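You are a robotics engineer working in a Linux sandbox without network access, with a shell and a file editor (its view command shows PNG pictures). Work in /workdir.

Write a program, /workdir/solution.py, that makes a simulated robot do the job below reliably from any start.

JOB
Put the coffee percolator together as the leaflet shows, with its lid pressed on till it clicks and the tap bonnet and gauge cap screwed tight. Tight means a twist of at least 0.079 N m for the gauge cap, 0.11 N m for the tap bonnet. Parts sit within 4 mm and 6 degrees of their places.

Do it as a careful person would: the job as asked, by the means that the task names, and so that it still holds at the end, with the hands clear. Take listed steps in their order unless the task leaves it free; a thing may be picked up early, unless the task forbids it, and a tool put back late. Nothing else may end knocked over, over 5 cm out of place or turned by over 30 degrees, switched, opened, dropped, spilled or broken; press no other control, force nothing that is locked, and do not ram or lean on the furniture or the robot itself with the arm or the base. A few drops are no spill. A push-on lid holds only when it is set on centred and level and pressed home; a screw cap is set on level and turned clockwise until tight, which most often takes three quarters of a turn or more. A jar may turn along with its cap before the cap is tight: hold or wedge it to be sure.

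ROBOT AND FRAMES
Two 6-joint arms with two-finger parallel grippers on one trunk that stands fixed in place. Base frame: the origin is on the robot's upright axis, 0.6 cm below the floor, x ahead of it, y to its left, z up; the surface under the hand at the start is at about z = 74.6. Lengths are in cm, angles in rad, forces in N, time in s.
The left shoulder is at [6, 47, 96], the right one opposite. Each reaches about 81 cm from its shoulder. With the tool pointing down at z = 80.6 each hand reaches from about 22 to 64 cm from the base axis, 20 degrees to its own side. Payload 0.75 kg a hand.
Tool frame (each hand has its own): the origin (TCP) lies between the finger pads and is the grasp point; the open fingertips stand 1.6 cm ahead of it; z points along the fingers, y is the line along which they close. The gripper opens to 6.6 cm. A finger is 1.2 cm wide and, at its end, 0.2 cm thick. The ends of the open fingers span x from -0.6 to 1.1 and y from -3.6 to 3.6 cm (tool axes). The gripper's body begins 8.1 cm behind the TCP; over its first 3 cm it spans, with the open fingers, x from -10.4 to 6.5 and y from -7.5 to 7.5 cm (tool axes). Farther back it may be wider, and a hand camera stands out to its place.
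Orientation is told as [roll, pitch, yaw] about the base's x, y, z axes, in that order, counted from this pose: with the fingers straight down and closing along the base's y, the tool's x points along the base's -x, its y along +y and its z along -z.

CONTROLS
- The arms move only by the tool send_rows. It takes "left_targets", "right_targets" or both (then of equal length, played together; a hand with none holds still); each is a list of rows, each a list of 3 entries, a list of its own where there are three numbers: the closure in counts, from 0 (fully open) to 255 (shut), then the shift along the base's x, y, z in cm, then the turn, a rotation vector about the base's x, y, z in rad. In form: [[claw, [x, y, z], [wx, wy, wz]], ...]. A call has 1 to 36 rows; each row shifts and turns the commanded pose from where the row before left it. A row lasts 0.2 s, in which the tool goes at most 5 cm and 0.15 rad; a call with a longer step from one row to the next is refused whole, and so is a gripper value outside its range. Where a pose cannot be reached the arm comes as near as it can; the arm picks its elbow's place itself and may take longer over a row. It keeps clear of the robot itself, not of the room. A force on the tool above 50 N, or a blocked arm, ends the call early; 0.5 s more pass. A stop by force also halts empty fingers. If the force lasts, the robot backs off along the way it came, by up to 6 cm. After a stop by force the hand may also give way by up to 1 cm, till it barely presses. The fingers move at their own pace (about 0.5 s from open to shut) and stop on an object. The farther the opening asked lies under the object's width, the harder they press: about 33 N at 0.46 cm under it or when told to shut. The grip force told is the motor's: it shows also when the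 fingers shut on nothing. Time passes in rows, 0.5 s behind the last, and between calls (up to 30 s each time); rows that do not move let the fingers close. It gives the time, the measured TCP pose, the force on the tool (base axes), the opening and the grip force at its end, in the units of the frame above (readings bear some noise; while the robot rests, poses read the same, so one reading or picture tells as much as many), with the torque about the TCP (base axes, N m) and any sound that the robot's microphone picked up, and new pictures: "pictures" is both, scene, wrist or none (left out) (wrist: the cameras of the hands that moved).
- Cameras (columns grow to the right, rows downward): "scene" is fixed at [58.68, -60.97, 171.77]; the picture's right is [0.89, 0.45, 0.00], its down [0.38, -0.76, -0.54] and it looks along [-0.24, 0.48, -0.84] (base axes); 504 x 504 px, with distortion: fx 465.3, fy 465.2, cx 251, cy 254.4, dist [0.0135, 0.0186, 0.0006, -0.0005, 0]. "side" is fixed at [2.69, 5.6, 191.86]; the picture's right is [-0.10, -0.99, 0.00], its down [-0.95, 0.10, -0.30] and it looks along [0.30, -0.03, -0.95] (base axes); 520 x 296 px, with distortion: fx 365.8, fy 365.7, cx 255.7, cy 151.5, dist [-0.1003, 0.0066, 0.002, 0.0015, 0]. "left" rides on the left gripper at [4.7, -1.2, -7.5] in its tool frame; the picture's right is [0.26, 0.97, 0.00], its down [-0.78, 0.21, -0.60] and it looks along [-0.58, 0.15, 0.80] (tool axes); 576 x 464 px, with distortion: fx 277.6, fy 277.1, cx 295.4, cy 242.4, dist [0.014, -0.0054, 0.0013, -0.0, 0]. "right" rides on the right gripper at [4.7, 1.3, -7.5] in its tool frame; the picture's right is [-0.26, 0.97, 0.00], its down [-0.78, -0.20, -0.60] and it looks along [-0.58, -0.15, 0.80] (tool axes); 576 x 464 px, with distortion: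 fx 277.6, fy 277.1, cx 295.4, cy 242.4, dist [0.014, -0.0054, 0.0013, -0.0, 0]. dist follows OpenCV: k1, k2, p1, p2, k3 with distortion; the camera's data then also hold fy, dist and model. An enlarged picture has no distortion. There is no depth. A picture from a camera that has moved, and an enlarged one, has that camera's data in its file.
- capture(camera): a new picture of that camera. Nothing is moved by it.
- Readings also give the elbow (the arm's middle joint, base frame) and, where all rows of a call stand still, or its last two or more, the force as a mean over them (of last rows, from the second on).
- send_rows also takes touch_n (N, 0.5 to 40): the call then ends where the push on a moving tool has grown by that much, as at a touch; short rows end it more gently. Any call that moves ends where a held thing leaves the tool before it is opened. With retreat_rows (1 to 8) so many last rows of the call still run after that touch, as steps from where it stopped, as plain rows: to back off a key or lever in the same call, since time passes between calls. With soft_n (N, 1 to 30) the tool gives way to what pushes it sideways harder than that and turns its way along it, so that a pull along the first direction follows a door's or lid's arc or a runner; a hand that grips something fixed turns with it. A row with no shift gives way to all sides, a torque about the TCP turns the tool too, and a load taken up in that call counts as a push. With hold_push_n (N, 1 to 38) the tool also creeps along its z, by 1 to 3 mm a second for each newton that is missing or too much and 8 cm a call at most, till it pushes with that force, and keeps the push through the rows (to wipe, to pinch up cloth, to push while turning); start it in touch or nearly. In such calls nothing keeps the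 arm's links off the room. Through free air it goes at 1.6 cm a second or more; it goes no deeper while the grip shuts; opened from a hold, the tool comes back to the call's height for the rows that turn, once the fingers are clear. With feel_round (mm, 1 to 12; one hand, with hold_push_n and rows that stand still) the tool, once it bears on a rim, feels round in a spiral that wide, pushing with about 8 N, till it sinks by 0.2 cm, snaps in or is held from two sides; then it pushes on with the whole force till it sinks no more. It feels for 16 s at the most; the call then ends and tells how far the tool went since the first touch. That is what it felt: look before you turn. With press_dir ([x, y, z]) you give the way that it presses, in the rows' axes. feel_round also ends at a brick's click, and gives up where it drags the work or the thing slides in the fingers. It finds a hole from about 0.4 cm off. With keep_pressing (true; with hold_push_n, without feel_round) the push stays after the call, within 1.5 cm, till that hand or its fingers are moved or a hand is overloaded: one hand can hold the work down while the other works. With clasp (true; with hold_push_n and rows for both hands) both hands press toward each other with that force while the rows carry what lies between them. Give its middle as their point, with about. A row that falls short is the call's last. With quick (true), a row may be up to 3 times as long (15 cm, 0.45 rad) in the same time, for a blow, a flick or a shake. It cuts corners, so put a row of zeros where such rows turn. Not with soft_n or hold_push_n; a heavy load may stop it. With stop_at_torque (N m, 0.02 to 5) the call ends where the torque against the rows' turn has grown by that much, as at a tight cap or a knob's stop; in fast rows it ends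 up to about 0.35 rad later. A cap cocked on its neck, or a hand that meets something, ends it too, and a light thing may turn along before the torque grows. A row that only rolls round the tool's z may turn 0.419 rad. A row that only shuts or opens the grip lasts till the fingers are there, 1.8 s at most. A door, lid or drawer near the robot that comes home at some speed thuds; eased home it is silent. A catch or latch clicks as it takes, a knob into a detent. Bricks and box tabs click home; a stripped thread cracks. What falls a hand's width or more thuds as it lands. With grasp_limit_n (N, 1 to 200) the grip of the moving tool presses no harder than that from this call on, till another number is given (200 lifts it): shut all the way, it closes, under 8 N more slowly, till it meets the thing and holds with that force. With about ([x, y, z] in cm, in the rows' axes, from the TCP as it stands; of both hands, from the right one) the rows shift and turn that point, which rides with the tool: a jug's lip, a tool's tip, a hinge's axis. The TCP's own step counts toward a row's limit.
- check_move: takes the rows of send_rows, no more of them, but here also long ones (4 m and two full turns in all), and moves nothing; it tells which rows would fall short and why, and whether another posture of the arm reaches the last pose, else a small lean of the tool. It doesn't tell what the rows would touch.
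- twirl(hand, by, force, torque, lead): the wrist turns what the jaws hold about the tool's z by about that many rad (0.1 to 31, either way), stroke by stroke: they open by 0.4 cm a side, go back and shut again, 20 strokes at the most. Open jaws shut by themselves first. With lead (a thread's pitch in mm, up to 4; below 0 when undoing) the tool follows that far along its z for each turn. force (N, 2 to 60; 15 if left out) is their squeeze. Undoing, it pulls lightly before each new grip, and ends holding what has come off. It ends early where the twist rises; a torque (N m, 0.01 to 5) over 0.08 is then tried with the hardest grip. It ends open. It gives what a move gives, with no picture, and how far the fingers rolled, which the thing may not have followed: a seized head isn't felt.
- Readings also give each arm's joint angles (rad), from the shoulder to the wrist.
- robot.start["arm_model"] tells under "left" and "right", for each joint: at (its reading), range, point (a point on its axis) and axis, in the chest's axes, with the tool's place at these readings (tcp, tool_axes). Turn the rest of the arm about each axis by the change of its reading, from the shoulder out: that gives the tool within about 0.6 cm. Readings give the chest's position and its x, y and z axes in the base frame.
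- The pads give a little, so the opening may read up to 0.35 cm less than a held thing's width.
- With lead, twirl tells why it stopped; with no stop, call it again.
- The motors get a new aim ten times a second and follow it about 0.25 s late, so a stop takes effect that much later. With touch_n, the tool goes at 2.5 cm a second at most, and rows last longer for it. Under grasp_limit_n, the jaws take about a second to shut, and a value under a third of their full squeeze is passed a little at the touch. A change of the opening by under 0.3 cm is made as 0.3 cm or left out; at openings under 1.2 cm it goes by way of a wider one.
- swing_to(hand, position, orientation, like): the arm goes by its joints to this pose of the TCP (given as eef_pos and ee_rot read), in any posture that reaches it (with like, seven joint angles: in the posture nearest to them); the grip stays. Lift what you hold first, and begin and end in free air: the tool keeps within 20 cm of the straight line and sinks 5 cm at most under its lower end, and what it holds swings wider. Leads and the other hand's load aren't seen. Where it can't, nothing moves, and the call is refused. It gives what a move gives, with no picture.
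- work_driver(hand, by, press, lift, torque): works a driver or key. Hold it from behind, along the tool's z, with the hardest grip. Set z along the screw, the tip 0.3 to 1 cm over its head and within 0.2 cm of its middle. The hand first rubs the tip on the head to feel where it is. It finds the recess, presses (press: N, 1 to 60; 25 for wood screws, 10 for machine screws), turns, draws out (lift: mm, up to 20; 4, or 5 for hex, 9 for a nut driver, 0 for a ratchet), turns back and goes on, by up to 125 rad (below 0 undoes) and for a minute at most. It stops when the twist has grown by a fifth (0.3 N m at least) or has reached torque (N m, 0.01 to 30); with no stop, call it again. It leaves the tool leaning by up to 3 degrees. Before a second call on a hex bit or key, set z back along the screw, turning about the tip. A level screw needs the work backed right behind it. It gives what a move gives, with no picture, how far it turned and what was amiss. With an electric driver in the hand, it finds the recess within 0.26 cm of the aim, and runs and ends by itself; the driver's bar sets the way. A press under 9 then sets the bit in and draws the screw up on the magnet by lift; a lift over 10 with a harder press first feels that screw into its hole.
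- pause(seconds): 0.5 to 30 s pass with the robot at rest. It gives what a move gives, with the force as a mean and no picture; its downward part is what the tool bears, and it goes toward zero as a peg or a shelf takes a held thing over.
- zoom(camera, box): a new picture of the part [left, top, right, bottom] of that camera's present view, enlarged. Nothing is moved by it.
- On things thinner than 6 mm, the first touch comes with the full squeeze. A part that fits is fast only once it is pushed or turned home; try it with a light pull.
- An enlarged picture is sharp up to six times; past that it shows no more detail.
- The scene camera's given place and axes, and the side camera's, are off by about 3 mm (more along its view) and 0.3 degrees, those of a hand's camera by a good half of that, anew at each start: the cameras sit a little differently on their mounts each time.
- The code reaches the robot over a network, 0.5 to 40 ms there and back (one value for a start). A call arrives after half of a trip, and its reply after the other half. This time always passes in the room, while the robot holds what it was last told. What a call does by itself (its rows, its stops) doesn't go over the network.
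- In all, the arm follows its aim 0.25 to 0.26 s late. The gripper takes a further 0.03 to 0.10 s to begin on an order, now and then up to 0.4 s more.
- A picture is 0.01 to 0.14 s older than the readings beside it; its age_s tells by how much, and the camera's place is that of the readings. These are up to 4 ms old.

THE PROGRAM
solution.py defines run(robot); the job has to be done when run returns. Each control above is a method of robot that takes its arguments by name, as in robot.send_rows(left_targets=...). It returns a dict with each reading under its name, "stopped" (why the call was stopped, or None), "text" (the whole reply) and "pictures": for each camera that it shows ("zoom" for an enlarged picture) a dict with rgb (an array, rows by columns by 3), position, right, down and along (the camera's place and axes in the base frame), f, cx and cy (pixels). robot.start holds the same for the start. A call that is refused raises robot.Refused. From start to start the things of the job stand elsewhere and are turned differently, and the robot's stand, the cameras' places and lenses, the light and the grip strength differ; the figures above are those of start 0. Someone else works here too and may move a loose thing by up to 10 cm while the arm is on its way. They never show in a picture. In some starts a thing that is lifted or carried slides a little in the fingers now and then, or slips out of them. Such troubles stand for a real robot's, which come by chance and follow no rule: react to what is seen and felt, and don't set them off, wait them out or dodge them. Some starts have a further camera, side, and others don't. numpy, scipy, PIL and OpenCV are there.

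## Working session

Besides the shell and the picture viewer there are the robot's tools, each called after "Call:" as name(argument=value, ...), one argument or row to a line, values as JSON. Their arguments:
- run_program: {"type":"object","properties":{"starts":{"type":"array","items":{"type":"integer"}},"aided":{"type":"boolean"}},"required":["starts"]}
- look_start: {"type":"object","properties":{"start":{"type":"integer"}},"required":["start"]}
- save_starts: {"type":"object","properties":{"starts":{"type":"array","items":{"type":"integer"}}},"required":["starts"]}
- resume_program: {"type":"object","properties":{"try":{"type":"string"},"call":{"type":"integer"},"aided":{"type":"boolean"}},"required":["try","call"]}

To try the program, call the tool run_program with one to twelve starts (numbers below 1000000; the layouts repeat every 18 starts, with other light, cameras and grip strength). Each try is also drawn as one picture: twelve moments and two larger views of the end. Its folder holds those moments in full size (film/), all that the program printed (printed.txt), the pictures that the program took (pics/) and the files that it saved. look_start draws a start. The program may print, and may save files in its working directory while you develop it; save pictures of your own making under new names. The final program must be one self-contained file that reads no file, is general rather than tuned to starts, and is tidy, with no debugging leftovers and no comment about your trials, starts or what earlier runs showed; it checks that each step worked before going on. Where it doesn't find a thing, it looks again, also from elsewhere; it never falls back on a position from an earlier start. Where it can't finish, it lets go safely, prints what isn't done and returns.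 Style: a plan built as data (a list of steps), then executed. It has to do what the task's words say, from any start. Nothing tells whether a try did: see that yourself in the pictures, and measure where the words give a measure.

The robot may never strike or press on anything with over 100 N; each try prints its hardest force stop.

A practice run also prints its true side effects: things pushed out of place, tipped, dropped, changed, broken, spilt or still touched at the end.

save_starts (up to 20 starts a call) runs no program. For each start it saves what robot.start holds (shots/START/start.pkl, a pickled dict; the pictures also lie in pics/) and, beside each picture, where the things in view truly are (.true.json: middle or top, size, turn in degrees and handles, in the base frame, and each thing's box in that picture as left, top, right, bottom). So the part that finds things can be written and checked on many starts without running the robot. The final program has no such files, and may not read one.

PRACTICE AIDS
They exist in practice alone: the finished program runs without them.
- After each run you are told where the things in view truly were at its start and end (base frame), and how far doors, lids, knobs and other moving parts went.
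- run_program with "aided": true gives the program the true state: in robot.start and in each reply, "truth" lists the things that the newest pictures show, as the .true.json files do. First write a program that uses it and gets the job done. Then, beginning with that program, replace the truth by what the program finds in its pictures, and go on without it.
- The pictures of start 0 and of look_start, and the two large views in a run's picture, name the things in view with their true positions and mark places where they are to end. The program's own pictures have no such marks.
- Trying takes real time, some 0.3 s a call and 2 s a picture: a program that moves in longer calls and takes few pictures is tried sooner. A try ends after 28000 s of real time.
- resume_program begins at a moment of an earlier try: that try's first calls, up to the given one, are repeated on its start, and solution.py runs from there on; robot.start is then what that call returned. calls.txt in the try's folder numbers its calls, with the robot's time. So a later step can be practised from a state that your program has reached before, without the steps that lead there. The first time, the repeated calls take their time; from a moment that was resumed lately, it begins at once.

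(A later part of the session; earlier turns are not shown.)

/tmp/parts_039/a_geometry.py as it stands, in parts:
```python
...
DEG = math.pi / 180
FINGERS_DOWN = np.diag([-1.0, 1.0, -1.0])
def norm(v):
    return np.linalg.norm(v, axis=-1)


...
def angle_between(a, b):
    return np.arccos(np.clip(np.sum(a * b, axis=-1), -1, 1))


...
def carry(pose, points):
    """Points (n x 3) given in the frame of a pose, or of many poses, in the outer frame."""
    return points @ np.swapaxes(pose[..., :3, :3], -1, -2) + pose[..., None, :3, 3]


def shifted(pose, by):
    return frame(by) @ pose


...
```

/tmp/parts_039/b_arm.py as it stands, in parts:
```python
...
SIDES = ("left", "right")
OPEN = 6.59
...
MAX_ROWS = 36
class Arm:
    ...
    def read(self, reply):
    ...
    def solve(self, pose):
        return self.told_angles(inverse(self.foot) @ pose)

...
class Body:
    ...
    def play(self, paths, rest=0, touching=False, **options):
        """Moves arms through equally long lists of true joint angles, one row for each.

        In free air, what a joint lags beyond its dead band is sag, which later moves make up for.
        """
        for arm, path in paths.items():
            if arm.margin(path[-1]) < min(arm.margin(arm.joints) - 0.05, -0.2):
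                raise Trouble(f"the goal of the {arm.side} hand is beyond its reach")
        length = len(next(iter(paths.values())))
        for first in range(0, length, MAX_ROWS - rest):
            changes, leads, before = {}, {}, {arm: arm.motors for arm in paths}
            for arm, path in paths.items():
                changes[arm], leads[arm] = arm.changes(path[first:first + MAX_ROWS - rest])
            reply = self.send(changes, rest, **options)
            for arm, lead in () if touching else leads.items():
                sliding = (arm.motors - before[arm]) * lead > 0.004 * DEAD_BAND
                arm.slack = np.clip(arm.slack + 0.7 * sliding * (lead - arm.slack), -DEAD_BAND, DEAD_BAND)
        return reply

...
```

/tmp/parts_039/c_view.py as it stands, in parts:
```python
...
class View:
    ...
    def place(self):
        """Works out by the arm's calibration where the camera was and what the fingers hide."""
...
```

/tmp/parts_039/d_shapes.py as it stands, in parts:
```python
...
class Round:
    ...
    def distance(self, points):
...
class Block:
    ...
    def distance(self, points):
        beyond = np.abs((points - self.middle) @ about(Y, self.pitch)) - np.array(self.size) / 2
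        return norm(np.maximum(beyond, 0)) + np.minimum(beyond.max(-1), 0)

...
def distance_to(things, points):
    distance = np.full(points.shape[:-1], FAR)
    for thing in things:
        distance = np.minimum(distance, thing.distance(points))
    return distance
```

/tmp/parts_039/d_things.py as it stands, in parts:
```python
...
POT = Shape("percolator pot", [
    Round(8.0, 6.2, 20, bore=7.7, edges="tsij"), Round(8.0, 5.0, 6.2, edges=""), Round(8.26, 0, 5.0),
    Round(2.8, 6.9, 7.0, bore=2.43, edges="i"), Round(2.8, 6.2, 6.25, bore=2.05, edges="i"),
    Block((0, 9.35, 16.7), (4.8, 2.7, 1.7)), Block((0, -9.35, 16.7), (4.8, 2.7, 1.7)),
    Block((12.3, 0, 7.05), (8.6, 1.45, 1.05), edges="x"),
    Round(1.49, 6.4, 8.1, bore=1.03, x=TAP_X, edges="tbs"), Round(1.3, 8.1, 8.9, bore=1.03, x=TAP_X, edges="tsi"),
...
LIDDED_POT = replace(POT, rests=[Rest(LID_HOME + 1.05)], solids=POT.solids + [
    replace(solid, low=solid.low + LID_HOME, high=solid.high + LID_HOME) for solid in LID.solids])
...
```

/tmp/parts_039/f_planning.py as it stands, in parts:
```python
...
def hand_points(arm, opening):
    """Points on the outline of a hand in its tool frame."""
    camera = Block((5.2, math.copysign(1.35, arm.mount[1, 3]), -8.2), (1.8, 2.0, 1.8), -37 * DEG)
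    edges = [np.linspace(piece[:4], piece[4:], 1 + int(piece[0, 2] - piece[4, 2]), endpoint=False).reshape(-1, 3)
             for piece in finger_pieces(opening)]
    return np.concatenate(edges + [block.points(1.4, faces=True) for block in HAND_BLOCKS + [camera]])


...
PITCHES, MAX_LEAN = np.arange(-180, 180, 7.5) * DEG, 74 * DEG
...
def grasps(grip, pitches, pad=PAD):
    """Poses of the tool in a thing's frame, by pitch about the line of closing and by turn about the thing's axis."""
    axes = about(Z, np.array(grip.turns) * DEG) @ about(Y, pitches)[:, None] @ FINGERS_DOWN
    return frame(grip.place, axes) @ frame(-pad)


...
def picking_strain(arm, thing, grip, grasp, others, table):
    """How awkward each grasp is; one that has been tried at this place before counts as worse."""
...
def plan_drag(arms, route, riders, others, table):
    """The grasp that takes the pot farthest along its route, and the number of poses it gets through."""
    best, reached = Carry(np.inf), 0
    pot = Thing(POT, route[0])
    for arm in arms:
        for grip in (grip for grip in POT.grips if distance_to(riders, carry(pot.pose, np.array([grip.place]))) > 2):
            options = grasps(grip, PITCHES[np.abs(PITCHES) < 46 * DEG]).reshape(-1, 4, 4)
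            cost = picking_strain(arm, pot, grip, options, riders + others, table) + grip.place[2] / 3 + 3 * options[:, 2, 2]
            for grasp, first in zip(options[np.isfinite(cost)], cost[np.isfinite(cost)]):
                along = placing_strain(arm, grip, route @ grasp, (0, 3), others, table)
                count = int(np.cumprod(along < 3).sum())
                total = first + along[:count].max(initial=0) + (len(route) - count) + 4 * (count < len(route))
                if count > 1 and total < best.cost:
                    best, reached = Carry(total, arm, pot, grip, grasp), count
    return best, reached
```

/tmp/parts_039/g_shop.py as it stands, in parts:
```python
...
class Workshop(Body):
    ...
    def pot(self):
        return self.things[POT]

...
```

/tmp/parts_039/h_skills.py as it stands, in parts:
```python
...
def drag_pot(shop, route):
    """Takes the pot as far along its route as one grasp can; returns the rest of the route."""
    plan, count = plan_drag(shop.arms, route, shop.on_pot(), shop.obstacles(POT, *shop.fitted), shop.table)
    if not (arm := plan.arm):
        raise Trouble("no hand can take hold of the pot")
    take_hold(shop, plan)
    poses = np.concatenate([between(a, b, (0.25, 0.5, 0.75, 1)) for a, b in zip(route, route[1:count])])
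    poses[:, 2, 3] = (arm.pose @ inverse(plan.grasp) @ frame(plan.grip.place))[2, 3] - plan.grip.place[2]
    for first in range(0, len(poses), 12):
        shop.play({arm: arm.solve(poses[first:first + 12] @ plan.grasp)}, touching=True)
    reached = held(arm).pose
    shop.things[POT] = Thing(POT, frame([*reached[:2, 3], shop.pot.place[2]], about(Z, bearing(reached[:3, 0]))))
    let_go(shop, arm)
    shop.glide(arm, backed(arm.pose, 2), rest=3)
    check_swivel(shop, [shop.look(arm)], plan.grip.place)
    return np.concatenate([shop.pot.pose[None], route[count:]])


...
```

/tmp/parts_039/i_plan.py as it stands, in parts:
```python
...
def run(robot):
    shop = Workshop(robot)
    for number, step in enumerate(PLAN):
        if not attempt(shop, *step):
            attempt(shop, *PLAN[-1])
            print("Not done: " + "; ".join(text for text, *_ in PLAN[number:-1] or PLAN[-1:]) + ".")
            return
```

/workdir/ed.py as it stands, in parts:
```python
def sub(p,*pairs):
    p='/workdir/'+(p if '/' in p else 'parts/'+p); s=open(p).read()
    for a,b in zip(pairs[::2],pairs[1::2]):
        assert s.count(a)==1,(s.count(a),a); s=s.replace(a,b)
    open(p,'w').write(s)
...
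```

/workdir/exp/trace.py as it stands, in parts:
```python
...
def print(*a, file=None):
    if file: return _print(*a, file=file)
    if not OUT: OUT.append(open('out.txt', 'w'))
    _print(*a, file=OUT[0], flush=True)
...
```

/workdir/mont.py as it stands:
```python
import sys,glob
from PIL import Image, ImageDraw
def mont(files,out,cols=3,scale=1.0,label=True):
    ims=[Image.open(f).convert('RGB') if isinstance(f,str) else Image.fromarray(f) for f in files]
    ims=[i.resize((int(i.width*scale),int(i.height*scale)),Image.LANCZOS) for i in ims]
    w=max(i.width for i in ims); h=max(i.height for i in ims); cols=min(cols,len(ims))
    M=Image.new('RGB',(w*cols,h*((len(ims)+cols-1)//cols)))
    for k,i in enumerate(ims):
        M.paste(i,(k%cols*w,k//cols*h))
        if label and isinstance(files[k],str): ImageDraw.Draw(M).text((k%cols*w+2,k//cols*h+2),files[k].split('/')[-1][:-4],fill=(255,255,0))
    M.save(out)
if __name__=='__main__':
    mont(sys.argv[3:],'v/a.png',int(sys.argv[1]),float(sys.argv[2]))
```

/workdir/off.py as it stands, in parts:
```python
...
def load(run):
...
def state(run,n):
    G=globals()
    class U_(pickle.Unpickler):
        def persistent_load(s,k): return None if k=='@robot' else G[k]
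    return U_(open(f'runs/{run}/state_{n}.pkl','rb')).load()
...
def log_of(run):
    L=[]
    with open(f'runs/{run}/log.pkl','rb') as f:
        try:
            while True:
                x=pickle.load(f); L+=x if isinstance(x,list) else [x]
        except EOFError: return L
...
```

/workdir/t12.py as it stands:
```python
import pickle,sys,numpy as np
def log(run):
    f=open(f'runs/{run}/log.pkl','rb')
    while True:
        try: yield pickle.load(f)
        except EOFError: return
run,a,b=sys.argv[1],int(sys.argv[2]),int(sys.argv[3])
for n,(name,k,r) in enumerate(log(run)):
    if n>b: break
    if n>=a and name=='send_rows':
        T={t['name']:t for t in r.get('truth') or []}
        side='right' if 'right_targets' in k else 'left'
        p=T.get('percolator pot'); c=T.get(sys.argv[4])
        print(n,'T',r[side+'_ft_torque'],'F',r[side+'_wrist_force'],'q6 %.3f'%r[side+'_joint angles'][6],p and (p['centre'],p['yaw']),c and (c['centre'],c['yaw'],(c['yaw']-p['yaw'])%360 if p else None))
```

```bash
cd /workdir && cat > td.py <<'E'
import pickle,sys,re,glob,numpy as np
np.set_printoptions(precision=1,suppress=True,linewidth=200)
def log(run):
    f=open(f'{run}/log.pkl','rb')
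    while True:
        try: yield pickle.load(f)
        except EOFError: return
def one(run):
    out=[]
    holds={int(m[1]):(m[2],m[3],m[4]) for m in re.finditer(r'#(\d+) hold (\w+) percolator pot pitch (\d+) opening ([\d.]+)',open(run+'/out.txt').read())}
    if not holds: return out
    cur=None
    for n,(name,k,r) in enumerate(log(run)):
        p={t['name']:t for t in r.get('truth') or []}.get('percolator pot')
        if n in holds: cur=holds[n]; z0=p and p['centre'][2]; line=f'{run[5:]} #{n} {cur[0][0]} p{cur[1]} w{cur[2]}:'; h0=r[cur[0]+'_eef_pos'][2]; continue
        if cur:
            rows=k.get(cur[0]+'_targets')
            if not rows or rows[0][0]<255 or len(rows)==4 and abs(np.sum([x[1] for x in rows[1:]]))==0: cur=None; out.append(line); continue
            F=np.array(r[cur[0]+'_wrist_force']); d=np.sum([x[1] for x in rows],0); tcp=np.array(r[cur[0]+'_eef_pos'])
            if p:
                u=(np.array(p['centre'])-tcp)[:2]; u/=np.linalg.norm(u); v=np.array([-u[1],u[0]])
                line+=' | d %.0f,%.0f F %.0f,%.0f,%.0f dz %.1f/%.1f'%(d[:2]@u,d[:2]@v,-F[:2]@u,-F[:2]@v,F[2],p['centre'][2]-(z0 or p['centre'][2]),tcp[2]-h0)
        if n>max(holds)+12: break
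    return out
from multiprocessing import Pool
runs=sorted(sum([glob.glob(f'runs/{a}*') for a in sys.argv[1:]],[]))
for o in Pool(4).map(one,runs):
    for l in o:
        if '|' in l: print(l)
E
time python3 td.py 038 039
```

```text
038_start18 #24 r p8 w2.97: | d -5,-0 F -5,-3,-0 dz 0.0/-0.1 | d -6,-6 F -5,-1,-2 dz 0.0/-0.1 | d -4,-5 F -4,-0,-4 dz 0.0/0.1 | d 1,-1 F 5,1,3 dz 0.0/0.2
038_start18 #95 r p8 w2.97: | d -2,0 F -2,1,-1 dz 0.0/0.0 | d 1,-1 F 5,1,-1 dz 0.0/0.1
038_start18 #161 r p8 w2.97: | d 2,1 F 6,1,2 dz 0.0/0.0
038_start21 #32 r p15 w2.98: | d -5,0 F -7,-5,0 dz 0.0/0.1 | d -5,-0 F -7,-3,-0 dz 0.0/0.1 | d -6,-7 F -5,-1,0 dz 0.0/0.1 | d -4,-6 F -4,0,-5 dz 0.0/-0.0 | d -0,-2 F 2,-1,1 dz 0.0/-0.1
038_start21 #95 r p8 w2.98: | d -2,1 F -2,-0,-3 dz 0.0/0.0 | d 1,-1 F 11,0,9 dz 0.0/-0.0
038_start21 #159 r p8 w2.96: | d 2,-0 F 8,3,2 dz 0.1/-0.0
038_start21 #223 r p23 w2.98: | d -0,-1 F -6,2,-5 dz 0.0/-0.2
038_start22 #31 r p45 w4.98: | d -4,4 F -4,-1,-2 dz 0.0/0.6 | d -3,4 F 1,5,-0 dz 0.0/1.8 | d -2,3 F 2,7,0 dz 0.0/2.5
038_start22 #51 l p23 w4.98: | d -8,6 F -8,5,0 dz 0.0/-0.2
038_start22 #293 r p8 w2.98: | d -2,0 F -9,0,-2 dz 0.0/0.0 | d -3,2 F -8,-1,-3 dz 0.0/0.1 | d -1,2 F -8,-1,-4 dz 0.0/0.2
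038_start22 #338 r p8 w2.98: | d 3,2 F 12,-0,4 dz 0.1/0.2
038_start22 #403 r p15 w2.98: | d -1,2 F 2,1,2 dz 0.0/0.2 | d -2,5 F -1,2,2 dz 0.0/0.5 | d -1,3 F 0,5,1 dz 0.0/0.5 | d -1,-1 F -7,-8,-0 dz 0.0/0.5
038_start22 #423 r p8 w2.98: | d 1,-3 F -1,-7,-2 dz 0.0/-0.0 | d -2,-1 F 2,2,-0 dz 0.0/0.1 | d -0,4 F 2,4,-1 dz 0.0/0.1 | d -1,-1 F -5,-9,-2 dz 0.0/0.1
038_start22 #440 r p15 w2.98: | d 1,-5 F -0,-7,-1 dz 0.0/-0.0 | d -2,-3 F -4,-6,-3 dz 0.0/0.0 | d -2,4 F -0,1,0 dz 0.0/0.2 | d 0,1 F 2,3,1 dz 0.0/0.2
038_start22 #456 r p8 w2.98: | d 0,-4 F -0,-6,-2 dz 0.0/0.0 | d 0,2 F 8,3,3 dz 0.0/0.1 | d 1,3 F 3,-0,0 dz 0.0/0.1 | d -1,-1 F -3,-8,-4 dz 0.0/0.0
038_start22 #534 r p15 w4.98: | d -3,5 F -4,7,-4 dz 0.0/0.2 | d -2,5 F -4,6,-6 dz 0.0/0.4
038_start23 #25 l p30 w4.97: | d 2,-10 F -2,-3,-1 dz 0.0/0.1 | d -1,-6 F -3,-2,-0 dz 0.0/0.3 | d -1,-6 F -3,-1,-2 dz 0.0/0.6
038_start23 #241 r p8 w2.99: | d -3,2 F -3,1,-3 dz 0.0/0.0 | d -2,-1 F -3,2,-3 dz 0.0/-0.0
038_start28 #24 r p8 w2.97: | d -5,0 F -5,-2,-2 dz 0.0/-0.0 | d -5,-4 F -5,-0,-2 dz 0.0/-0.2 | d -3,-3 F -3,0,-3 dz 0.0/-0.2 | d 0,-1 F 2,2,0 dz 0.0/-0.2
038_start28 #136 r p8 w2.97: | d -1,4 F 2,3,-2 dz 0.1/0.1
038_start28 #252 r p8 w2.97: | d 1,1 F 4,3,3 dz 0.0/-0.1 | d 2,-2 F 7,2,4 dz 0.0/-0.2
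038_start28 #320 r p8 w2.97: | d -4,-3 F -6,-1,-4 dz 0.0/-0.0 | d -3,3 F -4,-1,-4 dz 0.0/0.0
038_start29 #25 r p15 w2.97: | d -5,-3 F -4,-2,1 dz 0.0/0.0 | d -3,-3 F -2,-1,0 dz 0.1/0.2 | d -2,-0 F -5,-1,-3 dz 0.2/0.4
038_start29 #91 r p8 w2.97: | d -4,2 F -4,-1,-2 dz 0.1/0.1 | d -3,5 F 1,3,1 dz 0.1/0.1
038_start31 #23 r p8 w2.99: | d -3,-4 F -4,1,-2 dz 0.0/0.0 | d -3,-6 F 2,0,1 dz 0.0/0.0 | d -1,-5 F 3,-1,2 dz 0.0/0.0 | d 3,-3 F 5,-3,1 dz 0.0/-0.1 | d 0,1 F -0,4,-2 dz 0.0/-0.1
038_start31 #91 r p8 w2.99: | d -1,5 F -2,5,-1 dz 0.0/0.0 | d 2,1 F 3,1,1 dz 0.0/0.0 | d 4,-0 F 4,-1,1 dz 0.0/0.1
038_start31 #159 r p8 w2.99: | d 1,1 F 4,-1,1 dz 0.0/-0.0
038_start31 #203 r p8 w2.99: | d 3,3 F 1,3,-1 dz 0.0/-0.0
038_start34 #26 r p8 w2.98: | d -4,-5 F -4,-1,-1 dz 0.0/-0.1 | d -4,-5 F -3,2,-2 dz 0.0/-0.1 | d 1,-1 F 3,0,2 dz 0.0/-0.1
038_start34 #255 r p8 w2.98: | d -5,2 F -3,-1,-3 dz 0.0/-0.0
038_start34 #383 l p15 w4.99: | d 1,-0 F 6,1,-1 dz 0.0/0.0
038_start35 #226 l p8 w2.98: | d -7,-5 F -6,-6,3 dz 0.0/0.0 | d -5,0 F -7,2,2 dz 0.0/-0.0 | d -3,1 F -7,4,-0 dz 0.0/-0.1
038_start38 #25 r p0 w4.97: | d -7,5 F -5,3,-1 dz 0.0/-0.1 | d -7,4 F 1,8,1 dz 0.1/-0.1 | d -6,2 F -2,8,-0 dz 0.0/-0.2 | d -2,2 F -1,4,1 dz 0.0/-0.3
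039_start40 #24 r p45 w4.98: | d -4,4 F -4,-1,-1 dz 0.0/0.6 | d -5,5 F 2,7,0 dz 0.0/1.8 | d -2,3 F 2,7,0 dz 0.1/2.6
039_start40 #41 l p15 w4.99: | d -5,6 F -1,4,-1 dz 0.0/-0.1
039_start40 #260 r p15 w2.98: | d -4,0 F -8,-2,-3 dz 0.0/0.1 | d -3,3 F -6,-4,-4 dz 0.0/0.3 | d -2,-0 F -6,-3,-4 dz 0.0/0.4
039_start40 #281 r p8 w2.92: | d 1,7 F 9,7,4 dz 0.0/0.0 | d -1,6 F 4,8,4 dz 0.0/0.1
039_start40 #297 l p8 w2.98: | d -3,9 F -3,2,-1 dz 0.0/0.0
039_start40 #309 l p8 w3.21: | d -2,4 F -7,4,-4 dz 0.0/0.0 | d -2,3 F -4,7,-3 dz 0.0/0.1 | d -3,1 F -7,3,-5 dz 0.0/0.1 | d -8,-6 F -2,0,-4 dz 0.0/0.2 | d -7,-6 F -5,-2,0 dz 0.0/0.1 | d -6,-6 F -8,-3,4 dz 0.0/0.0 | d -1,-2 F -11,-5,4 dz 0.0/0.0
039_start40 #687 l p0 w4.99: | d 3,2 F 16,4,10 dz 0.1/0.2 | d 4,-3 F 16,-4,12 dz 0.1/0.2 | d 1,-1 F 16,-5,13 dz 0.1/0.3
039_start42 #23 r p8 w2.98: | d -5,-5 F -3,1,-2 dz 0.0/0.0 | d -2,-4 F 0,2,1 dz 0.0/0.0 | d 0,-2 F 3,-2,1 dz 0.0/-0.0 | d 4,-2 F 3,-2,1 dz 0.0/-0.0
039_start42 #93 r p8 w2.98: | d 2,3 F -1,4,-2 dz 0.0/-0.0
039_start43 #74 r p8 w2.99: | d -6,-6 F -5,-0,-4 dz 0.1/-0.0 | d -1,-4 F 14,2,8 dz 0.1/0.2 | d 1,-0 F 18,8,12 dz 0.1/0.2
039_start43 #253 r p8 w2.99: | d 2,4 F 23,9,14 dz 0.2/0.3 | d 2,0 F 13,6,7 dz 0.1/0.0 | d 3,2 F 24,9,16 dz 0.1/-0.1
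039_start44 #25 r p8 w2.99: | d -4,-3 F -9,-1,1 dz 0.0/0.0 | d -4,-0 F -8,1,-3 dz 0.0/0.0 | d -3,-4 F -5,1,-2 dz 0.0/0.1 | d 1,1 F 10,9,6 dz 0.0/-0.0
039_start44 #90 r p8 w2.99: | d -3,1 F -7,1,-4 dz 0.0/0.1
039_start44 #166 r p8 w2.99: | d 1,-1 F 5,5,2 dz 0.0/-0.1 | d 1,2 F 9,9,9 dz 0.0/-0.2
039_start44 #260 r p8 w2.99: | d 1,-2 F 7,4,4 dz 0.0/-0.0 | d 1,2 F 6,7,5 dz 0.0/-0.1
039_start45 #24 r p8 w2.98: | d -5,1 F -7,-2,-1 dz 0.0/-0.0 | d -5,-6 F -7,-1,-4 dz 0.0/0.0
039_start46 #26 r p8 w2.99: | d -5,0 F -10,-2,-2 dz 0.0/0.0 | d -5,-3 F -9,-0,-4 dz 0.0/0.1 | d -3,-3 F -4,-2,-2 dz 0.0/0.1 | d 0,-1 F 7,-1,6 dz 0.0/0.1
039_start46 #135 r p8 w2.99: | d -1,-0 F -7,1,-4 dz 0.0/-0.0 | d -1,2 F -7,1,-4 dz 0.0/-0.1
039_start46 #240 r p8 w2.99: | d 1,-1 F 26,8,19 dz 0.2/0.3 | d 4,-1 F 3,0,3 dz 0.7/0.9
039_start46 #271 r p8 w2.99: | d 2,-2 F 17,4,8 dz 0.2/0.3 | d 3,3 F -1,-1,-3 dz 0.5/0.9
039_start46 #304 r p8 w2.96: | d 2,3 F 22,6,13 dz 0.3/0.5 | d 2,5 F 1,-0,-3 dz 0.4/0.7
039_start46 #335 r p15 w2.99: | d 1,4 F 18,6,10 dz 0.0/0.0 | d 0,5 F 20,6,12 dz 0.0/-0.0 | d 1,-0 F 28,6,16 dz 0.0/-0.2
039_start46 #407 r p8 w2.99: | d -5,1 F -10,-1,-5 dz 0.0/0.0
039_start48 #24 l p38 w5.00: | d 4,-8 F 1,-5,-2 dz 0.0/-0.4 | d 0,-6 F -1,-4,-2 dz 0.0/-0.6 | d -0,-6 F -3,-3,-1 dz 0.0/-0.9
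039_start48 #277 r p8 w3.00: | d -5,2 F -5,1,-4 dz 0.0/-0.0 | d -4,0 F -4,-0,-4 dz 0.0/0.0
039_start50 #27 r p23 w2.96: | d -6,-5 F -4,-2,-0 dz 0.0/-0.1 | d -5,-5 F -4,0,-0 dz 0.0/-0.1 | d -1,-2 F -5,1,0 dz 0.0/-0.0
039_start50 #98 r p8 w2.96: | d 1,1 F 6,2,1 dz 0.0/0.1
039_start50 #163 r p8 w2.96: | d -1,1 F -4,-0,-0 dz 0.0/-0.0
039_start50 #229 r p23 w2.96: | d 1,-2 F 7,-1,5 dz 0.0/0.1
039_start51 #24 l p8 w2.98: | d -8,-8 F -6,-7,1 dz -0.1/-0.1
039_start51 #40 r p15 w2.98: | d -8,1 F -9,1,-0 dz -0.1/0.0 | d -5,-3 F -8,1,-1 dz 0.0/0.1 | d -1,1 F -7,2,-1 dz 0.0/0.1
039_start51 #254 r p8 w2.98: | d -3,3 F -10,3,-4 dz 0.1/-0.0 | d -4,0 F -8,1,-4 dz 0.0/-0.0
039_start55 #24 r p15 w2.98: | d -5,0 F -9,-4,-1 dz 0.0/0.0 | d -5,-2 F -10,-2,-3 dz 0.0/0.0 | d -6,-7 F -8,-1,-5 dz 0.0/0.3 | d -1,-5 F -2,-1,-1 dz 0.0/0.5
039_start55 #56 r p8 w2.98: | d 0,-7 F 13,1,5 dz 0.1/0.1 | d 1,-6 F 12,-4,8 dz 0.0/-0.0 | d 1,-1 F 15,-6,7 dz 0.0/-0.1
039_start55 #121 r p8 w2.98: | d 0,-2 F -2,7,-1 dz 0.0/-0.0 | d 1,1 F 10,-3,4 dz 0.0/-0.1 | d 2,-1 F 12,-3,4 dz 0.0/-0.1
039_start55 #186 r p8 w2.98: | d 2,1 F 2,7,0 dz 0.1/0.1 | d 1,1 F 2,10,4 dz 0.6/0.6
039_start55 #256 r p8 w2.98: | d 2,1 F 2,8,-0 dz 0.0/0.1 | d 2,-1 F 12,-0,4 dz 0.1/0.1
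039_start55 #325 r p8 w2.98: | d 1,0 F 3,-0,1 dz 0.0/0.0 | d 1,0 F 9,-6,2 dz 0.0/0.0 | d 0,1 F 1,7,-1 dz 0.0/0.0
039_start55 #474 l p23 w4.98: | d -2,0 F -11,1,-0 dz 0.0/-0.0
real	0m4.356s
user	0m0.547s
sys	0m1.687s
```

```bash
cd /workdir && cat > t17.py <<'E'
from off import *
shop,_,_=state('039_start46',242)
arm=shop.arms[1]
pts=hand_points(arm,3.0); body=pts[pts[:,2]<-3]
for g in POT.grips[:2]:
  P=PITCHES[np.abs(PITCHES)<46*DEG]
  G=grasps(g,P)
  print(G.shape, P/DEG)
  for row in G:
    print(np.round([POT.distance(carry(x,body)).min() for x in row],1), 'lidded', np.round([LIDDED_POT.distance(carry(x,body)).min() for x in row],1))
for run,ns in (('039_start46',(241,272,305,336,337,338)),('039_start43',(76,77,254,255,256)),('039_start55',(57,58,59,187,188)),('039_start44',(29,167,168)),('039_start40',(688,689,690))):
  L=log_of(run)
  for n in ns:
    name,k,r=L[n]; side='right' if 'right_targets' in k else 'left'
    F=np.array(r[side+'_wrist_force']);T=np.array(r[side+'_ft_torque'])
    R=Rotation.from_euler('xyz',r[side+'_ee_rot']).as_matrix()@FINGERS_DOWN
    f,t=F@R,T@R
    print(run,n,'tool F',f.round(0),'T',t.round(2),'lever z %.1f %.1f'%(100*t[1]/f[0],-100*t[0]/f[1]),'lean %.1f'%(angle_between(R[:,2],-Z)/DEG))
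E
python3 t17.py
```

```text
(13, 2, 4, 4) [-45.  -37.5 -30.  -22.5 -15.   -7.5   0.    7.5  15.   22.5  30.   37.5  45. ]
[-0.1  4. ] lidded [-0.2  4. ]
[-0.1  3.9] lidded [-0.2  3.9]
[-0.1  3.7] lidded [-0.1  3.7]
[-0.2  3.1] lidded [-0.2  3.1]
[-0.1  2. ] lidded [-0.1  2. ]
[-0.1  0.9] lidded [-0.1  0.5]
[-0.1 -0. ] lidded [-0.1 -0.1]
[ 0.1 -0.2] lidded [ 0.1 -0.2]
[ 1.4 -0.3] lidded [ 1.4 -0.3]
[ 2.7 -0.2] lidded [ 2.7 -0.2]
[ 3.7 -0.1] lidded [ 3.7 -0.3]
[ 3.7 -0.1] lidded [ 3.7 -0.2]
[ 3.7 -0.1] lidded [ 3.7 -0.3]
(13, 2, 4, 4) [-45.  -37.5 -30.  -22.5 -15.   -7.5   0.    7.5  15.   22.5  30.   37.5  45. ]
[1.3 4.1] lidded [-0.6  3.5]
[1.  3.8] lidded [-0.5  2.9]
[0.7 3.3] lidded [-0.5  2.5]
[0.9 2.9] lidded [-0.4  2.3]
[1.2 2.5] lidded [0.4 2.1]
[1.6 2.1] lidded [1.2 1.8]
[1.9 1.9] lidded [1.6 1.4]
[2.2 1.5] lidded [1.9 1. ]
[2.7 1.1] lidded [2.1 0.4]
[3.1 1. ] lidded [ 2.2 -0.2]
[3.6 1.2] lidded [ 2.8 -0.4]
[4.1 0.3] lidded [ 3.4 -0.4]
[ 4.2 -0.1] lidded [ 4.1 -0.4]
039_start46 241 tool F [ 25.  -3. -22.] T [ 0.21 -2.59  0.78] lever z -10.4 6.5 lean 5.7
039_start46 272 tool F [ 16.  -2. -10.] T [ 0.02 -1.28  0.6 ] lever z -7.8 1.1 lean 5.8
039_start46 305 tool F [ 21.  -6. -15.] T [-0.54 -1.39  0.49] lever z -6.5 -9.1 lean 5.4
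039_start46 336 tool F [-16.   3. -14.] T [ 0.12 -0.    0.11] lever z 0.0 -4.2 lean 12.5
039_start46 337 tool F [-17.  -4. -16.] T [-0.46 -0.01  0.6 ] lever z 0.1 -10.6 lean 12.1
039_start46 338 tool F [-24. -10. -21.] T [-0.58  0.45  0.77] lever z -1.9 -5.7 lean 11.4
039_start43 76 tool F [13. -0. -9.] T [ 0.78 -1.64  1.02] lever z -12.8 414.1 lean 8.0
039_start43 77 tool F [ 17.  -4. -15.] T [ 0.03 -1.85  0.97] lever z -10.8 0.8 lean 8.9
039_start43 254 tool F [ 21.  -9. -17.] T [-0.76 -1.94  0.87] lever z -9.3 -8.2 lean 7.2
039_start43 255 tool F [13. -2. -9.] T [ 0.18 -1.32  1.16] lever z -10.0 7.1 lean 8.7
039_start43 256 tool F [ 24.   4. -18.] T [-0.24  0.27  0.26] lever z 1.1 5.5 lean 7.4
039_start55 57 tool F [12.  0. -7.] T [ 0.3  -1.34  0.23] lever z -10.9 -1217.5 lean 9.9
039_start55 58 tool F [ 9.  7. -9.] T [ 0.4  -0.27  0.22] lever z -3.0 -5.8 lean 11.5
039_start55 59 tool F [10. 12. -9.] T [0.56 0.04 0.09] lever z 0.4 -4.7 lean 11.5
039_start55 187 tool F [-2.  7. -1.] T [0.43 0.46 0.8 ] lever z -22.8 -6.1 lean 11.3
039_start55 188 tool F [-2.  9. -4.] T [ 0.17 -0.02  0.93] lever z 1.0 -1.8 lean 11.5
039_start44 29 tool F [11. -4. -8.] T [0.13 0.07 0.86] lever z 0.6 3.0 lean 8.0
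039_start44 167 tool F [ 5. -4. -3.] T [-0.08 -0.78  1.17] lever z -14.4 -2.2 lean 8.8
039_start44 168 tool F [ 10.  -4. -10.] T [-0.03 -0.08  0.7 ] lever z -0.7 -0.8 lean 7.7
039_start40 688 tool F [-17.  -4. -10.] T [-0.1   0.26 -0.19] lever z -1.6 -2.8 lean 2.7
039_start40 689 tool F [-13. -11. -11.] T [-0.17 -0.29 -0.29] lever z 2.3 -1.5 lean 3.1
039_start40 690 tool F [-12. -12. -12.] T [ 0.15 -0.41 -0.4 ] lever z 3.3 1.2 lean 3.6
```

```bash
cd /workdir && ls runs/039_start46/film runs/039_start46/pics | head -40; grep -n "24[0-3]" runs/039_start46/calls.txt | head -8 | cut -c1-200
```

```text
runs/039_start46/film:
00_0s.png
01_58s.png
02_132s.png
03_210s.png
04_330s.png
05_516s.png
06_762s.png
07_1056s.png
08_1325s.png
09_1635s.png
10_1910s.png
11_2294s.png

runs/039_start46/pics:
000_left.json
000_left.png
000_right.json
000_right.png
000_scene.json
000_scene.png
000_side.json
000_side.png
002_left.json
002_left.png
002_right.json
002_right.png
004_left.json
004_left.png
004_right.json
004_right.png
005_left.json
005_left.png
005_right.json
005_right.png
007_left.json
007_left.png
007_right.json
007_right.png
008_left.json
115:115 240.6 s send_rows
116:116 242.5 s send_rows
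117:117 243.9 s send_rows
240:240 453.6 s send_rows
241:241 456.7 s send_rows
242:242 458.5 s send_rows
243:243 460.5 s send_rows
```

```bash
cd /workdir && python3 - <<'E'
from ed import *
sub('parts/f_planning.py','''            cost = picking_strain(arm, pot, grip, options, riders + others, table) + grip.place[2] / 3 + 3 * options[:, 2, 2]
''','''            room = distance_to([pot, *riders], carry(pot.pose @ options, points[points[:, 2] < -3])).min(-1)
            cost = picking_strain(arm, pot, grip, options, riders + others, table) + 12 * np.maximum(1.8 - room, 0)
            cost += grip.place[2] / 3 + 3 * options[:, 2, 2]
''','''    for arm in arms:
        for grip in (grip for grip in POT.grips''','''    for arm in arms:
        points = hand_points(arm, OPEN)
        for grip in (grip for grip in POT.grips''')
sub('parts/h_skills.py','''    """Takes the pot as far along its route as one grasp can; returns the rest of the route."""
''','''    """Takes the pot as far along its route as one grasp can; returns the rest of the route.

    An arm that pushes tends to bear down, which would jam the pot, so the hand eases upward as it feels that.
    """
''','''    for first in range(0, len(poses), 12):
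        shop.play({arm: arm.solve(poses[first:first + 12] @ plan.grasp)}, touching=True)
''','''    lift = 0.0
    for stretch in poses.reshape(-1, 4, 4, 4):
        shop.play({arm: arm.solve(shifted(stretch, lift * Z) @ plan.grasp)}, touching=True)
        lift = np.clip(lift + 0.15 * (arm.force[2] - 2), 0, 1.5)
''')
E
grep -n "Trouble\|can't be put" runs/039_start46/out.txt | cut -c1-200; n=$(grep -n "can't be put" runs/039_start46/out.txt | head -1 | cut -d: -f1); sed -n "$((n-14)),$((n+22))p" runs/039_start46/out.txt | cut -c1-190
```

```text
190:Trouble while trying to lay the spreader on the basket: stopped in row 7 (right hand): the force on the tool passed its limit at 52 N (the readings are from after the stop); the commanded pose is 
208:Trouble while trying to lay the spreader on the basket: stopped in row 12 (right hand): the force on the tool passed its limit at 54 N (the readings are from after the stop); the commanded pose is
226:Trouble while trying to lay the spreader on the basket: stopped in row 9 (right hand): the arm was blocked; the commanded pose is now the measured one
392:Trouble while trying to screw the tap bonnet tight: the tap bonnet is no longer where it was seen
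411:Trouble while trying to screw the tap bonnet tight: the tap bonnet can't be put down the way it sits in the fingers
445:Trouble while trying to screw the tap bonnet tight: row 1 steps farther than a row can; nothing moved
    #550 fit locate gauge tube share 0.31 n 732 d [ 0.15 -0.07  0.05] turn [0. 0. 0.]
  FIND tap bonnet 0.44 at [ 36.55 -33.99  75.31] tilt 89 off [ 0.25 -0.39 -0.19] next 0.22
  FIND gauge cap 0.62 at [ 39.72 -43.03  74.55] tilt 0 off [ 0.22 -0.33 -0.25] next 0.03
  #550 state surveyed
    #553 fit take_hold tap bonnet share 0.51 n 188 d [0.14 0.01 0.06] turn [6.8  2.48 0.12]
    #555 settle tol 0.350 in 2: [0.15 0.01 0.08]
    #556 fit take_hold tap bonnet share 0.38 n 367 d [ 0.15  0.04 -0.04] turn [5.93 2.75 0.2 ]
    #557 settle tol 0.100 in 1: [-0.02 -0.08 -0.08]
    #558 fit take_hold tap bonnet share 0.35 n 514 d [ 0.19  0.04 -0.03] turn [ 5.56  1.51 -0.21]
  #559 hold right tap bonnet pitch 60 opening 3.43 q [0.12 0.41 2.46 1.84 0.51 1.2 ]
    #560 glide pick_up miss [-0.26  0.23  0.13] turn [0.6  0.39 0.41] F [ 1.02  0.08 -1.81] in pot [23.1  13.91  5.96]
    #561 fit check_load tap bonnet share 0.46 n 120 d [ 0.02  0.03 -0.01] turn [ 0.45 -0.18  0.05]
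    #561 fit check_load tap bonnet share 0.48 n 120 d [ 0.02  0.04 -0.02] turn [ 0.49 -0.35 -0.05]
  #561 load at [ 0.33 -0.02  1.48] axis [-0.88  0.   -0.47]
Trouble while trying to screw the tap bonnet tight: the tap bonnet can't be put down the way it sits in the fingers
  #561 state trouble
    #562 fit check_load tap bonnet share 0.47 n 121 d [ 0.01  0.01 -0.01] turn [ 0.1  -0.01  0.03]
    #562 fit check_load tap bonnet share 0.48 n 120 d [ 0.02  0.02 -0.02] turn [ 0.14 -0.26 -0.12]
  #562 load at [ 0.32 -0.02  1.5 ] axis [-0.88  0.01 -0.47]
    #567 fit check_load tap bonnet share 0.51 n 120 d [-0.02  0.   -0.  ] turn [-0.24 -0.24 -0.13]
    #567 fit check_load tap bonnet share 0.50 n 121 d [-0.03  0.    0.  ] turn [-0.3  -0.12 -0.18]
  #567 load at [ 0.32 -0.02  1.5 ] axis [-0.88  0.   -0.47]
    #569 settle tol 0.150 in 2: [ 0.1   0.08 -0.07]
    #570 glide set_down miss [0.04 0.35 0.17] turn [0.31 0.07 0.24] F [-0.92 -0.89  1.19] in pot [22.79 13.99  3.  ]
    #571 urge sink F [-0.41 -0.17  0.94] T [ 0.05  0.02 -0.01] in pot [22.8  14.03  2.73] lag [-0.08 -0.13 -0.4 ]
    #572 urge sink F [-0.44 -0.13  0.86] T [0.01 0.03 0.  ] in pot [22.98 14.16  2.32] lag [-0.05 -0.06 -0.39]
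    #573 urge sink F [-0.68 -0.74  1.12] T [0.01 0.02 0.02] in pot [23.12 14.26  1.8 ] lag [ 0.03  0.02 -0.27]
    #574 urge sink F [-6.49 -3.08 11.3 ] T [-0.1   0.08 -0.01] in pot [22.88 14.24  1.81] lag [-0.11 -0.1  -0.63]
    #575 urge sink F [-9.87 -2.71 19.18] T [-0.02 -0.09 -0.06] in pot [22.83 14.28  1.83] lag [-0.23 -0.15 -0.9 ]
  #575 SUNK tap bonnet to -0.00 aim -0.40 off [0.18 0.1 ]
    #577 glide let_go miss [-0.06 -0.17  0.06] turn [-0.06 -0.28  0.13] F [ 0.41  0.49 -1.43] 
  FIND percolator pot 0.28 at [49.25 -7.83 83.45] tilt 0 off [ 0.55 -0.42 -0.25] next 0.00
  FIND percolator pot 0.34 at [49.27 -7.85 85.32] tilt 0 off [ 0.58 -0.44  1.62] next 0.08
  FIND tube holder 0.59 at [ 49.87 -49.94  74.98] tilt 0 off [ 0.07 -0.44 -0.22] next 0.00
    #599 fit locate gauge tube share 0.29 n 737 d [ 0.07 -0.08 -0.  ] turn [0. 0. 0.]
  FIND tap bonnet 0.47 at [ 36.81 -34.2   75.25] tilt 90 off [ 0.21 -0.4  -0.25] next 0.20
  FIND gauge cap 0.61 at [ 39.71 -43.03  74.56] tilt 0 off [ 0.21 -0.33 -0.24] next 0.07
```

```bash
cd /workdir && sed -n "434,456p" runs/039_start46/out.txt | cut -c1-190; python3 - <<'E'
from off import *
L=log_of('039_start46')
for n in range(607,616):
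    name,k,r=L[n]
    rows=k.get('right_targets') or k.get('left_targets')
    print(n,name,rows and (len(rows),np.round(rows[0][1],2),np.round(rows[0][2],3)),r.get('right_joint angles'))
E
```

```text
  #599 state surveyed
    #602 fit take_hold tap bonnet share 0.48 n 194 d [ 0.17  0.1  -0.03] turn [-1.95 -0.37  0.63]
    #604 settle tol 0.350 in 2: [ 0.17 -0.23 -0.04]
    #605 fit take_hold tap bonnet share 0.49 n 374 d [ 0.21  0.11 -0.02] turn [-2.13 -0.91  0.44]
    #612 settle tol 0.100 in 7: [ 0.    0.06 -0.12]
    #613 fit take_hold tap bonnet share 0.43 n 524 d [ 0.21  0.12 -0.05] turn [-2.4  -0.71  0.65]
  #614 hold right tap bonnet pitch 60 opening 3.48 q [0.27 0.37 2.5  2.37 0.33 0.77]
    #615 glide pick_up miss [-0.5   0.58 -0.17] turn [1.39 1.33 0.8 ] F [ 0.96  0.54 -1.82] in pot [22.97 13.93  5.63]
    #616 fit check_load tap bonnet share 0.54 n 122 d [-0.03  0.03  0.01] turn [ 0.46 -0.63 -0.07]
    #616 fit check_load tap bonnet share 0.54 n 122 d [-0.03  0.03  0.02] turn [ 0.52 -0.86 -0.14]
  #616 load at [0.35 0.01 1.17] axis [-0.87  0.   -0.49]
Trouble while trying to screw the tap bonnet tight: row 1 steps farther than a row can; nothing moved
  #617 state trouble
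    #618 fit check_load tap bonnet share 0.56 n 120 d [ 0.03 -0.   -0.01] turn [-0.62  0.5   0.39]
    #618 fit check_load tap bonnet share 0.57 n 121 d [ 0.04  0.   -0.02] turn [-0.72  0.55  0.41]
  #618 load at [0.36 0.01 1.21] axis [-0.88  0.   -0.48]
    #621 fit check_load tap bonnet share 0.50 n 120 d [-0.01  0.01 -0.  ] turn [0.17 0.8  0.02]
    #621 fit check_load tap bonnet share 0.50 n 121 d [-0.02  0.   -0.01] turn [ 0.11  1.04 -0.03]
  #621 load at [ 0.34 -0.    1.21] axis [-0.87  0.01 -0.49]
    #624 settle tol 0.150 in 3: [ 0.05 -0.05  0.01]
    #625 glide set_down miss [-0.12  0.2   0.02] turn [0.37 0.32 0.56] F [-0.77 -0.67  0.84] in pot [22.89 14.46  2.82]
    #626 urge sink F [-0.61 -1.02  1.19] T [-0.01  0.04  0.03] in pot [22.89 14.6   2.49] lag [ 0.08  0.02 -0.26]
    #627 urge sink F [-0.77 -0.41  1.21] T [0.01 0.03 0.01] in pot [22.86 14.6   2.08] lag [ 0.06 -0.03 -0.24]
607 send_rows (3, array([-0.27,  0.27, -0.11]), array([0.01, 0.01, 0.01])) [0.284, 0.36, 0.0, 2.498, 2.314, 0.358, 0.757]
608 send_rows (3, array([-0.05, -0.08, -0.06]), array([-0.  ,  0.01, -0.01])) [0.284, 0.361, 0.0, 2.498, 2.339, 0.358, 0.744]
609 send_rows (3, array([-0.65, -0.18, -0.25]), array([ 0.  ,  0.02, -0.01])) [0.284, 0.361, 0.0, 2.508, 2.34, 0.354, 0.754]
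610 send_rows (3, array([0.62, 0.21, 0.26]), array([ 0.01, -0.01, -0.  ])) [0.284, 0.361, 0.0, 2.506, 2.33, 0.356, 0.761]
611 send_rows (3, array([0.12, 0.01, 0.03]), array([ 0.  ,  0.  , -0.01])) [0.284, 0.361, 0.0, 2.503, 2.327, 0.356, 0.77]
612 send_rows (3, array([ 0.04, -0.03,  0.01]), array([ 0.  , -0.  , -0.01])) [0.283, 0.363, 0.0, 2.501, 2.328, 0.36, 0.77]
613 zoom None None
614 send_rows (4, array([0., 0., 0.]), array([0., 0., 0.])) [0.283, 0.363, 0.0, 2.498, 2.33, 0.353, 0.778]
615 send_rows (8, array([-0.18, -0.01,  1.06]), array([ 0.01,  0.  , -0.  ])) [0.283, 0.202, 0.0, 2.505, 1.792, 0.293, 1.337]
```

```bash
cd /workdir && python3 - <<'E'
from off import *
L=log_of('039_start46')
for n in range(617,621):
    name,k,r=L[n]
    rows=k.get('right_targets') or k.get('left_targets')
    print(n,name,rows and (len(rows),[round(norm(np.array(x[2])),3) for x in rows[:3]],[round(norm(np.array(x[1])),1) for x in rows[:3]]),r.get('right_joint angles'))
import glob
for run in sorted(glob.glob('runs/039*'))[:10]:
    L=log_of(run[5:]); m=[]
    for n,(name,k,r) in enumerate(L):
        for s in SIDES:
            rows=k.get(s+'_targets')
            if rows: m.append((max(norm(np.array(x[2])) for x in rows),max(norm(np.array(x[1])) for x in rows),n))
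    print(run,[(round(a,3),n) for a,b,n in sorted(m)[-3:]],round(max(b for a,b,n in m),1))
E
```

```text
617 send_rows (36, [np.float64(0.087), np.float64(0.098), np.float64(0.097)], [np.float64(0.9), np.float64(0.3), np.float64(0.3)]) [-0.377, 0.379, 0.0, 2.375, 1.316, 1.11, -1.911]
618 zoom None None
619 send_rows (30, [np.float64(0.114), np.float64(0.098), np.float64(0.099)], [np.float64(1.5), np.float64(2.0), np.float64(1.3)]) [0.459, 0.061, 0.0, 2.372, -0.581, 0.843, -1.869]
620 send_rows (13, [np.float64(0.089), np.float64(0.092), np.float64(0.092)], [np.float64(1.1), np.float64(1.1), np.float64(1.1)]) [0.667, 0.216, 0.0, 2.44, -1.375, 0.407, -1.693]
runs/039_start40 [(np.float64(0.121), 834), (np.float64(0.123), 845), (np.float64(0.126), 817)] 4.0
runs/039_start42 [(np.float64(0.12), 599), (np.float64(0.121), 621), (np.float64(0.126), 610)] 4.2
runs/039_start43 [(np.float64(0.122), 718), (np.float64(0.122), 683), (np.float64(0.13), 602)] 4.1
runs/039_start44 [(np.float64(0.122), 722), (np.float64(0.122), 712), (np.float64(0.127), 641)] 3.8
runs/039_start45 [(np.float64(0.118), 554), (np.float64(0.119), 623), (np.float64(0.119), 613)] 4.2
runs/039_start46 [(np.float64(0.117), 893), (np.float64(0.118), 642), (np.float64(0.119), 316)] 4.4
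runs/039_start48 [(np.float64(0.126), 709), (np.float64(0.128), 722), (np.float64(0.131), 594)] 4.2
runs/039_start50 [(np.float64(0.12), 652), (np.float64(0.129), 600), (np.float64(0.13), 662)] 3.8
runs/039_start51 [(np.float64(0.115), 5), (np.float64(0.117), 659), (np.float64(0.124), 681)] 3.9
runs/039_start55 [(np.float64(0.13), 716), (np.float64(0.131), 394), (np.float64(0.131), 784)] 4.1
```

```bash
cd /workdir && grep -n "lift = \|12 \* np.maximum" parts/*.py; python3 - <<'E'
from off import *
L=log_of('039_start46')
shop,_,_=state('039_start46',617)
arm=shop.arms[1]
print('command',arm.command,'motors',arm.motors,'slack',arm.slack,'offsets',arm.offsets)
print(L[617][2]['text'][:400])
rows=L[617][1]['right_targets']
print([round(float(norm(np.array(x[2]))),3) for x in rows])
print([round(float(norm(np.array(x[1]))),1) for x in rows])
E
```

```text
parts/f_planning.py:266:            cost = picking_strain(arm, pot, grip, options, riders + others, table) + 12 * np.maximum(1.8 - room, 0)
parts/h_skills.py:228:    lift = 0.0
parts/h_skills.py:231:        lift = np.clip(lift + 0.15 * (arm.force[2] - 2), 0, 1.5)
command [-0.4   0.38  2.36  1.28  1.12 -1.92] motors [-0.38  0.38  2.38  1.32  1.11 -1.91] slack [-0.01  0.01 -0.01 -0.   -0.    0.  ] offsets [-0.02  0.01  0.    0.04 -0.02 -0.01]
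time_s: 1493.8
left_eef_pos: [23.04, 50.15, 111.14]
left_ee_rot: [0.072, 0.037, -0.066]
left_wrist_force: [0.9, -0.2, 1.1]
left_mean force: [1.1, -0.2, 0.48]
left_ft_torque: [-0.02, -0.04, 0.05]
left_gripper_width: 6.55
left_finger_force: 0.1
left_joint angles: [-0.094, -0.579, 0.0, 1.925, -0.08, 1.82, -0.182]
left_elbow: [-5.39, 45.9, 124.41]
right_eef_pos: [37.61, -40.91, 83.99]
right_ee_rot: [0
[0.087, 0.098, 0.097, 0.097, 0.097, 0.097, 0.097, 0.097, 0.097, 0.097, 0.097, 0.097, 0.097, 0.097, 0.096, 0.096, 0.096, 0.096, 0.096, 0.096, 0.095, 0.095, 0.095, 0.095, 0.095, 0.095, 0.094, 0.094, 0.094, 0.094, 0.094, 0.093, 0.093, 0.0, 0.0, 0.0]
[0.9, 0.3, 0.3, 0.3, 0.3, 0.3, 0.3, 0.3, 0.3, 0.3, 0.3, 0.3, 0.3, 0.3, 0.3, 0.3, 0.3, 0.3, 0.3, 0.3, 0.3, 0.3, 0.4, 0.4, 0.4, 0.4, 0.4, 0.4, 0.4, 0.4, 0.5, 0.5, 0.5, 0.0, 0.0, 0.0]
```

```bash
cd /workdir && python3 - <<'E'
from ed import *
sub('parts/b_arm.py','for first in range(0, length, MAX_ROWS - rest):','for first in range(0, max(length - 1, 1), MAX_ROWS - rest - 1):')
E
./o 039_start48 80 96 | cut -c1-200; python3 t12.py 039_start48 88 94 "stem spring"; ./o 039_start55 495 502 | cut -c1-200
```

```text
 #80 fit find_on_seat pump stem share 0.58 n 271 d [-0.05 -0.03 -0.02] turn [-0.16 0.21 0. ]
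 #80 fit find_on_seat pump stem share 0.58 n 271 d [-0.05 -0.03 -0.02] turn [-0.16 0.21 -0. ]
 #80 fit find_on_seat pump stem share 0.58 n 271 d [-0.05 -0.03 -1.02] turn [-0.16 0.21 0. ]
 #80 fit find_on_seat pump stem share 0.58 n 271 d [-0.05 -0.03 -1.02] turn [-0.16 0.21 -0. ]
 #80 SEAT pump stem [-0.05 -0.03 -0.02] 0.3 true (array([-0.03, -0.04, 6.05]), 0)
Done: stand the pump stem in the well.
== #80 step 2 slide the spring onto the stem cpu 73 mem 336 18:15
 #88 fit measure_seat pump stem share 0.49 n 401 d [-0.05 0.03 -0.05]
Trouble while trying to slide the spring onto the stem: something holds the left hand 1.4 cm off its goal
 #92 state trouble
 FIND pot 0.35 at [48.73 7.73 83.99] tilt 0 off [-0.38 0.08 -0.21] next 0.00
 FIND lid 0.64 at [50.79 -14.01 76.32] tilt 0 off [-0.41 -0.01 -0.18] next 0.12
 FIND coffee basket 0.36 at [39.39 28.99 76.2 ] tilt 0 off [-0.41 -0.01 -0.3 ] next 0.14
 FIND water spreader 0.52 at [39.37 53.48 74.56] tilt 0 off [-0.33 -0.02 -0.34] next 0.25
 FIND tube holder 0.58 at [55.75 -27.83 75.6 ] tilt 0 off [-0.45 0.07 -0.1 ] next 0.00
89 T [0.05, 0.0, -0.01] F [3.8, -2.8, 0.9] q6 -1.974 ([46.1, 3.5, 84.2], -36.0) ([38.2, 36.2, 75.3], -86.0, 310.0)
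90 T [-0.02, 0.02, -0.03] F [0.2, -0.3, 1.0] q6 -0.258 ([46.1, 3.5, 84.2], -36.0) ([38.2, 36.2, 75.3], -86.0, 310.0)
92 T [-0.34, 0.47, -0.05] F [-0.3, 0.3, 26.4] q6 -0.253 ([46.1, 3.5, 84.2], -36.0) ([38.2, 36.2, 75.3], -86.0, 310.0)
93 T [-0.34, 0.48, -0.07] F [0.9, 0.6, 28.3] q6 -0.253 ([46.1, 3.5, 84.2], -36.0) ([38.2, 36.2, 75.3], -86.0, 310.0)
94 T [0.01, -0.03, 0.03] F [0.2, 0.4, -1.6] q6 -0.248 ([46.1, 3.5, 84.2], -36.0) ([38.2, 36.2, 75.3], -86.0, 310.0)
 #495 glide set_down miss [-0.04 0.02 0.06] turn [0.15 0.09 -0.2 ] F [0.22 -0.01 1.11] in pot [36.3 0.53 2.91]
 #496 urge sink F [0.57 0.11 1. ] [36.25 0.54 2.51] lag [-0.52 -0.03 -0.52]
 #497 urge sink F [0.51 0.05 0.86] [36.25 0.51 2.12] lag [-0.49 -0.07 -0.53]
 #498 urge sink F [0.56 0.31 0.51] [36.27 0.54 1.79] lag [-0.5 -0.08 -0.6 ]
 #499 urge sink F [-0.95 -0.88 8.93] [36.27 0.55 1.69] lag [-0.51 -0.1 -0.9 ]
 #500 urge sink F [-3.42 -2.21 17.49] [36.27 0.56 1.68] lag [-0.52 -0.12 -1.15]
 #500 SUNK tap bonnet to -0.17 aim -0.40 off [0. 0.05]
 #502 glide let_go miss [0.12 0.01 0.14] turn [-0.08 -0.29 -0.06] F [0.1 -0.08 -1.64] 
```

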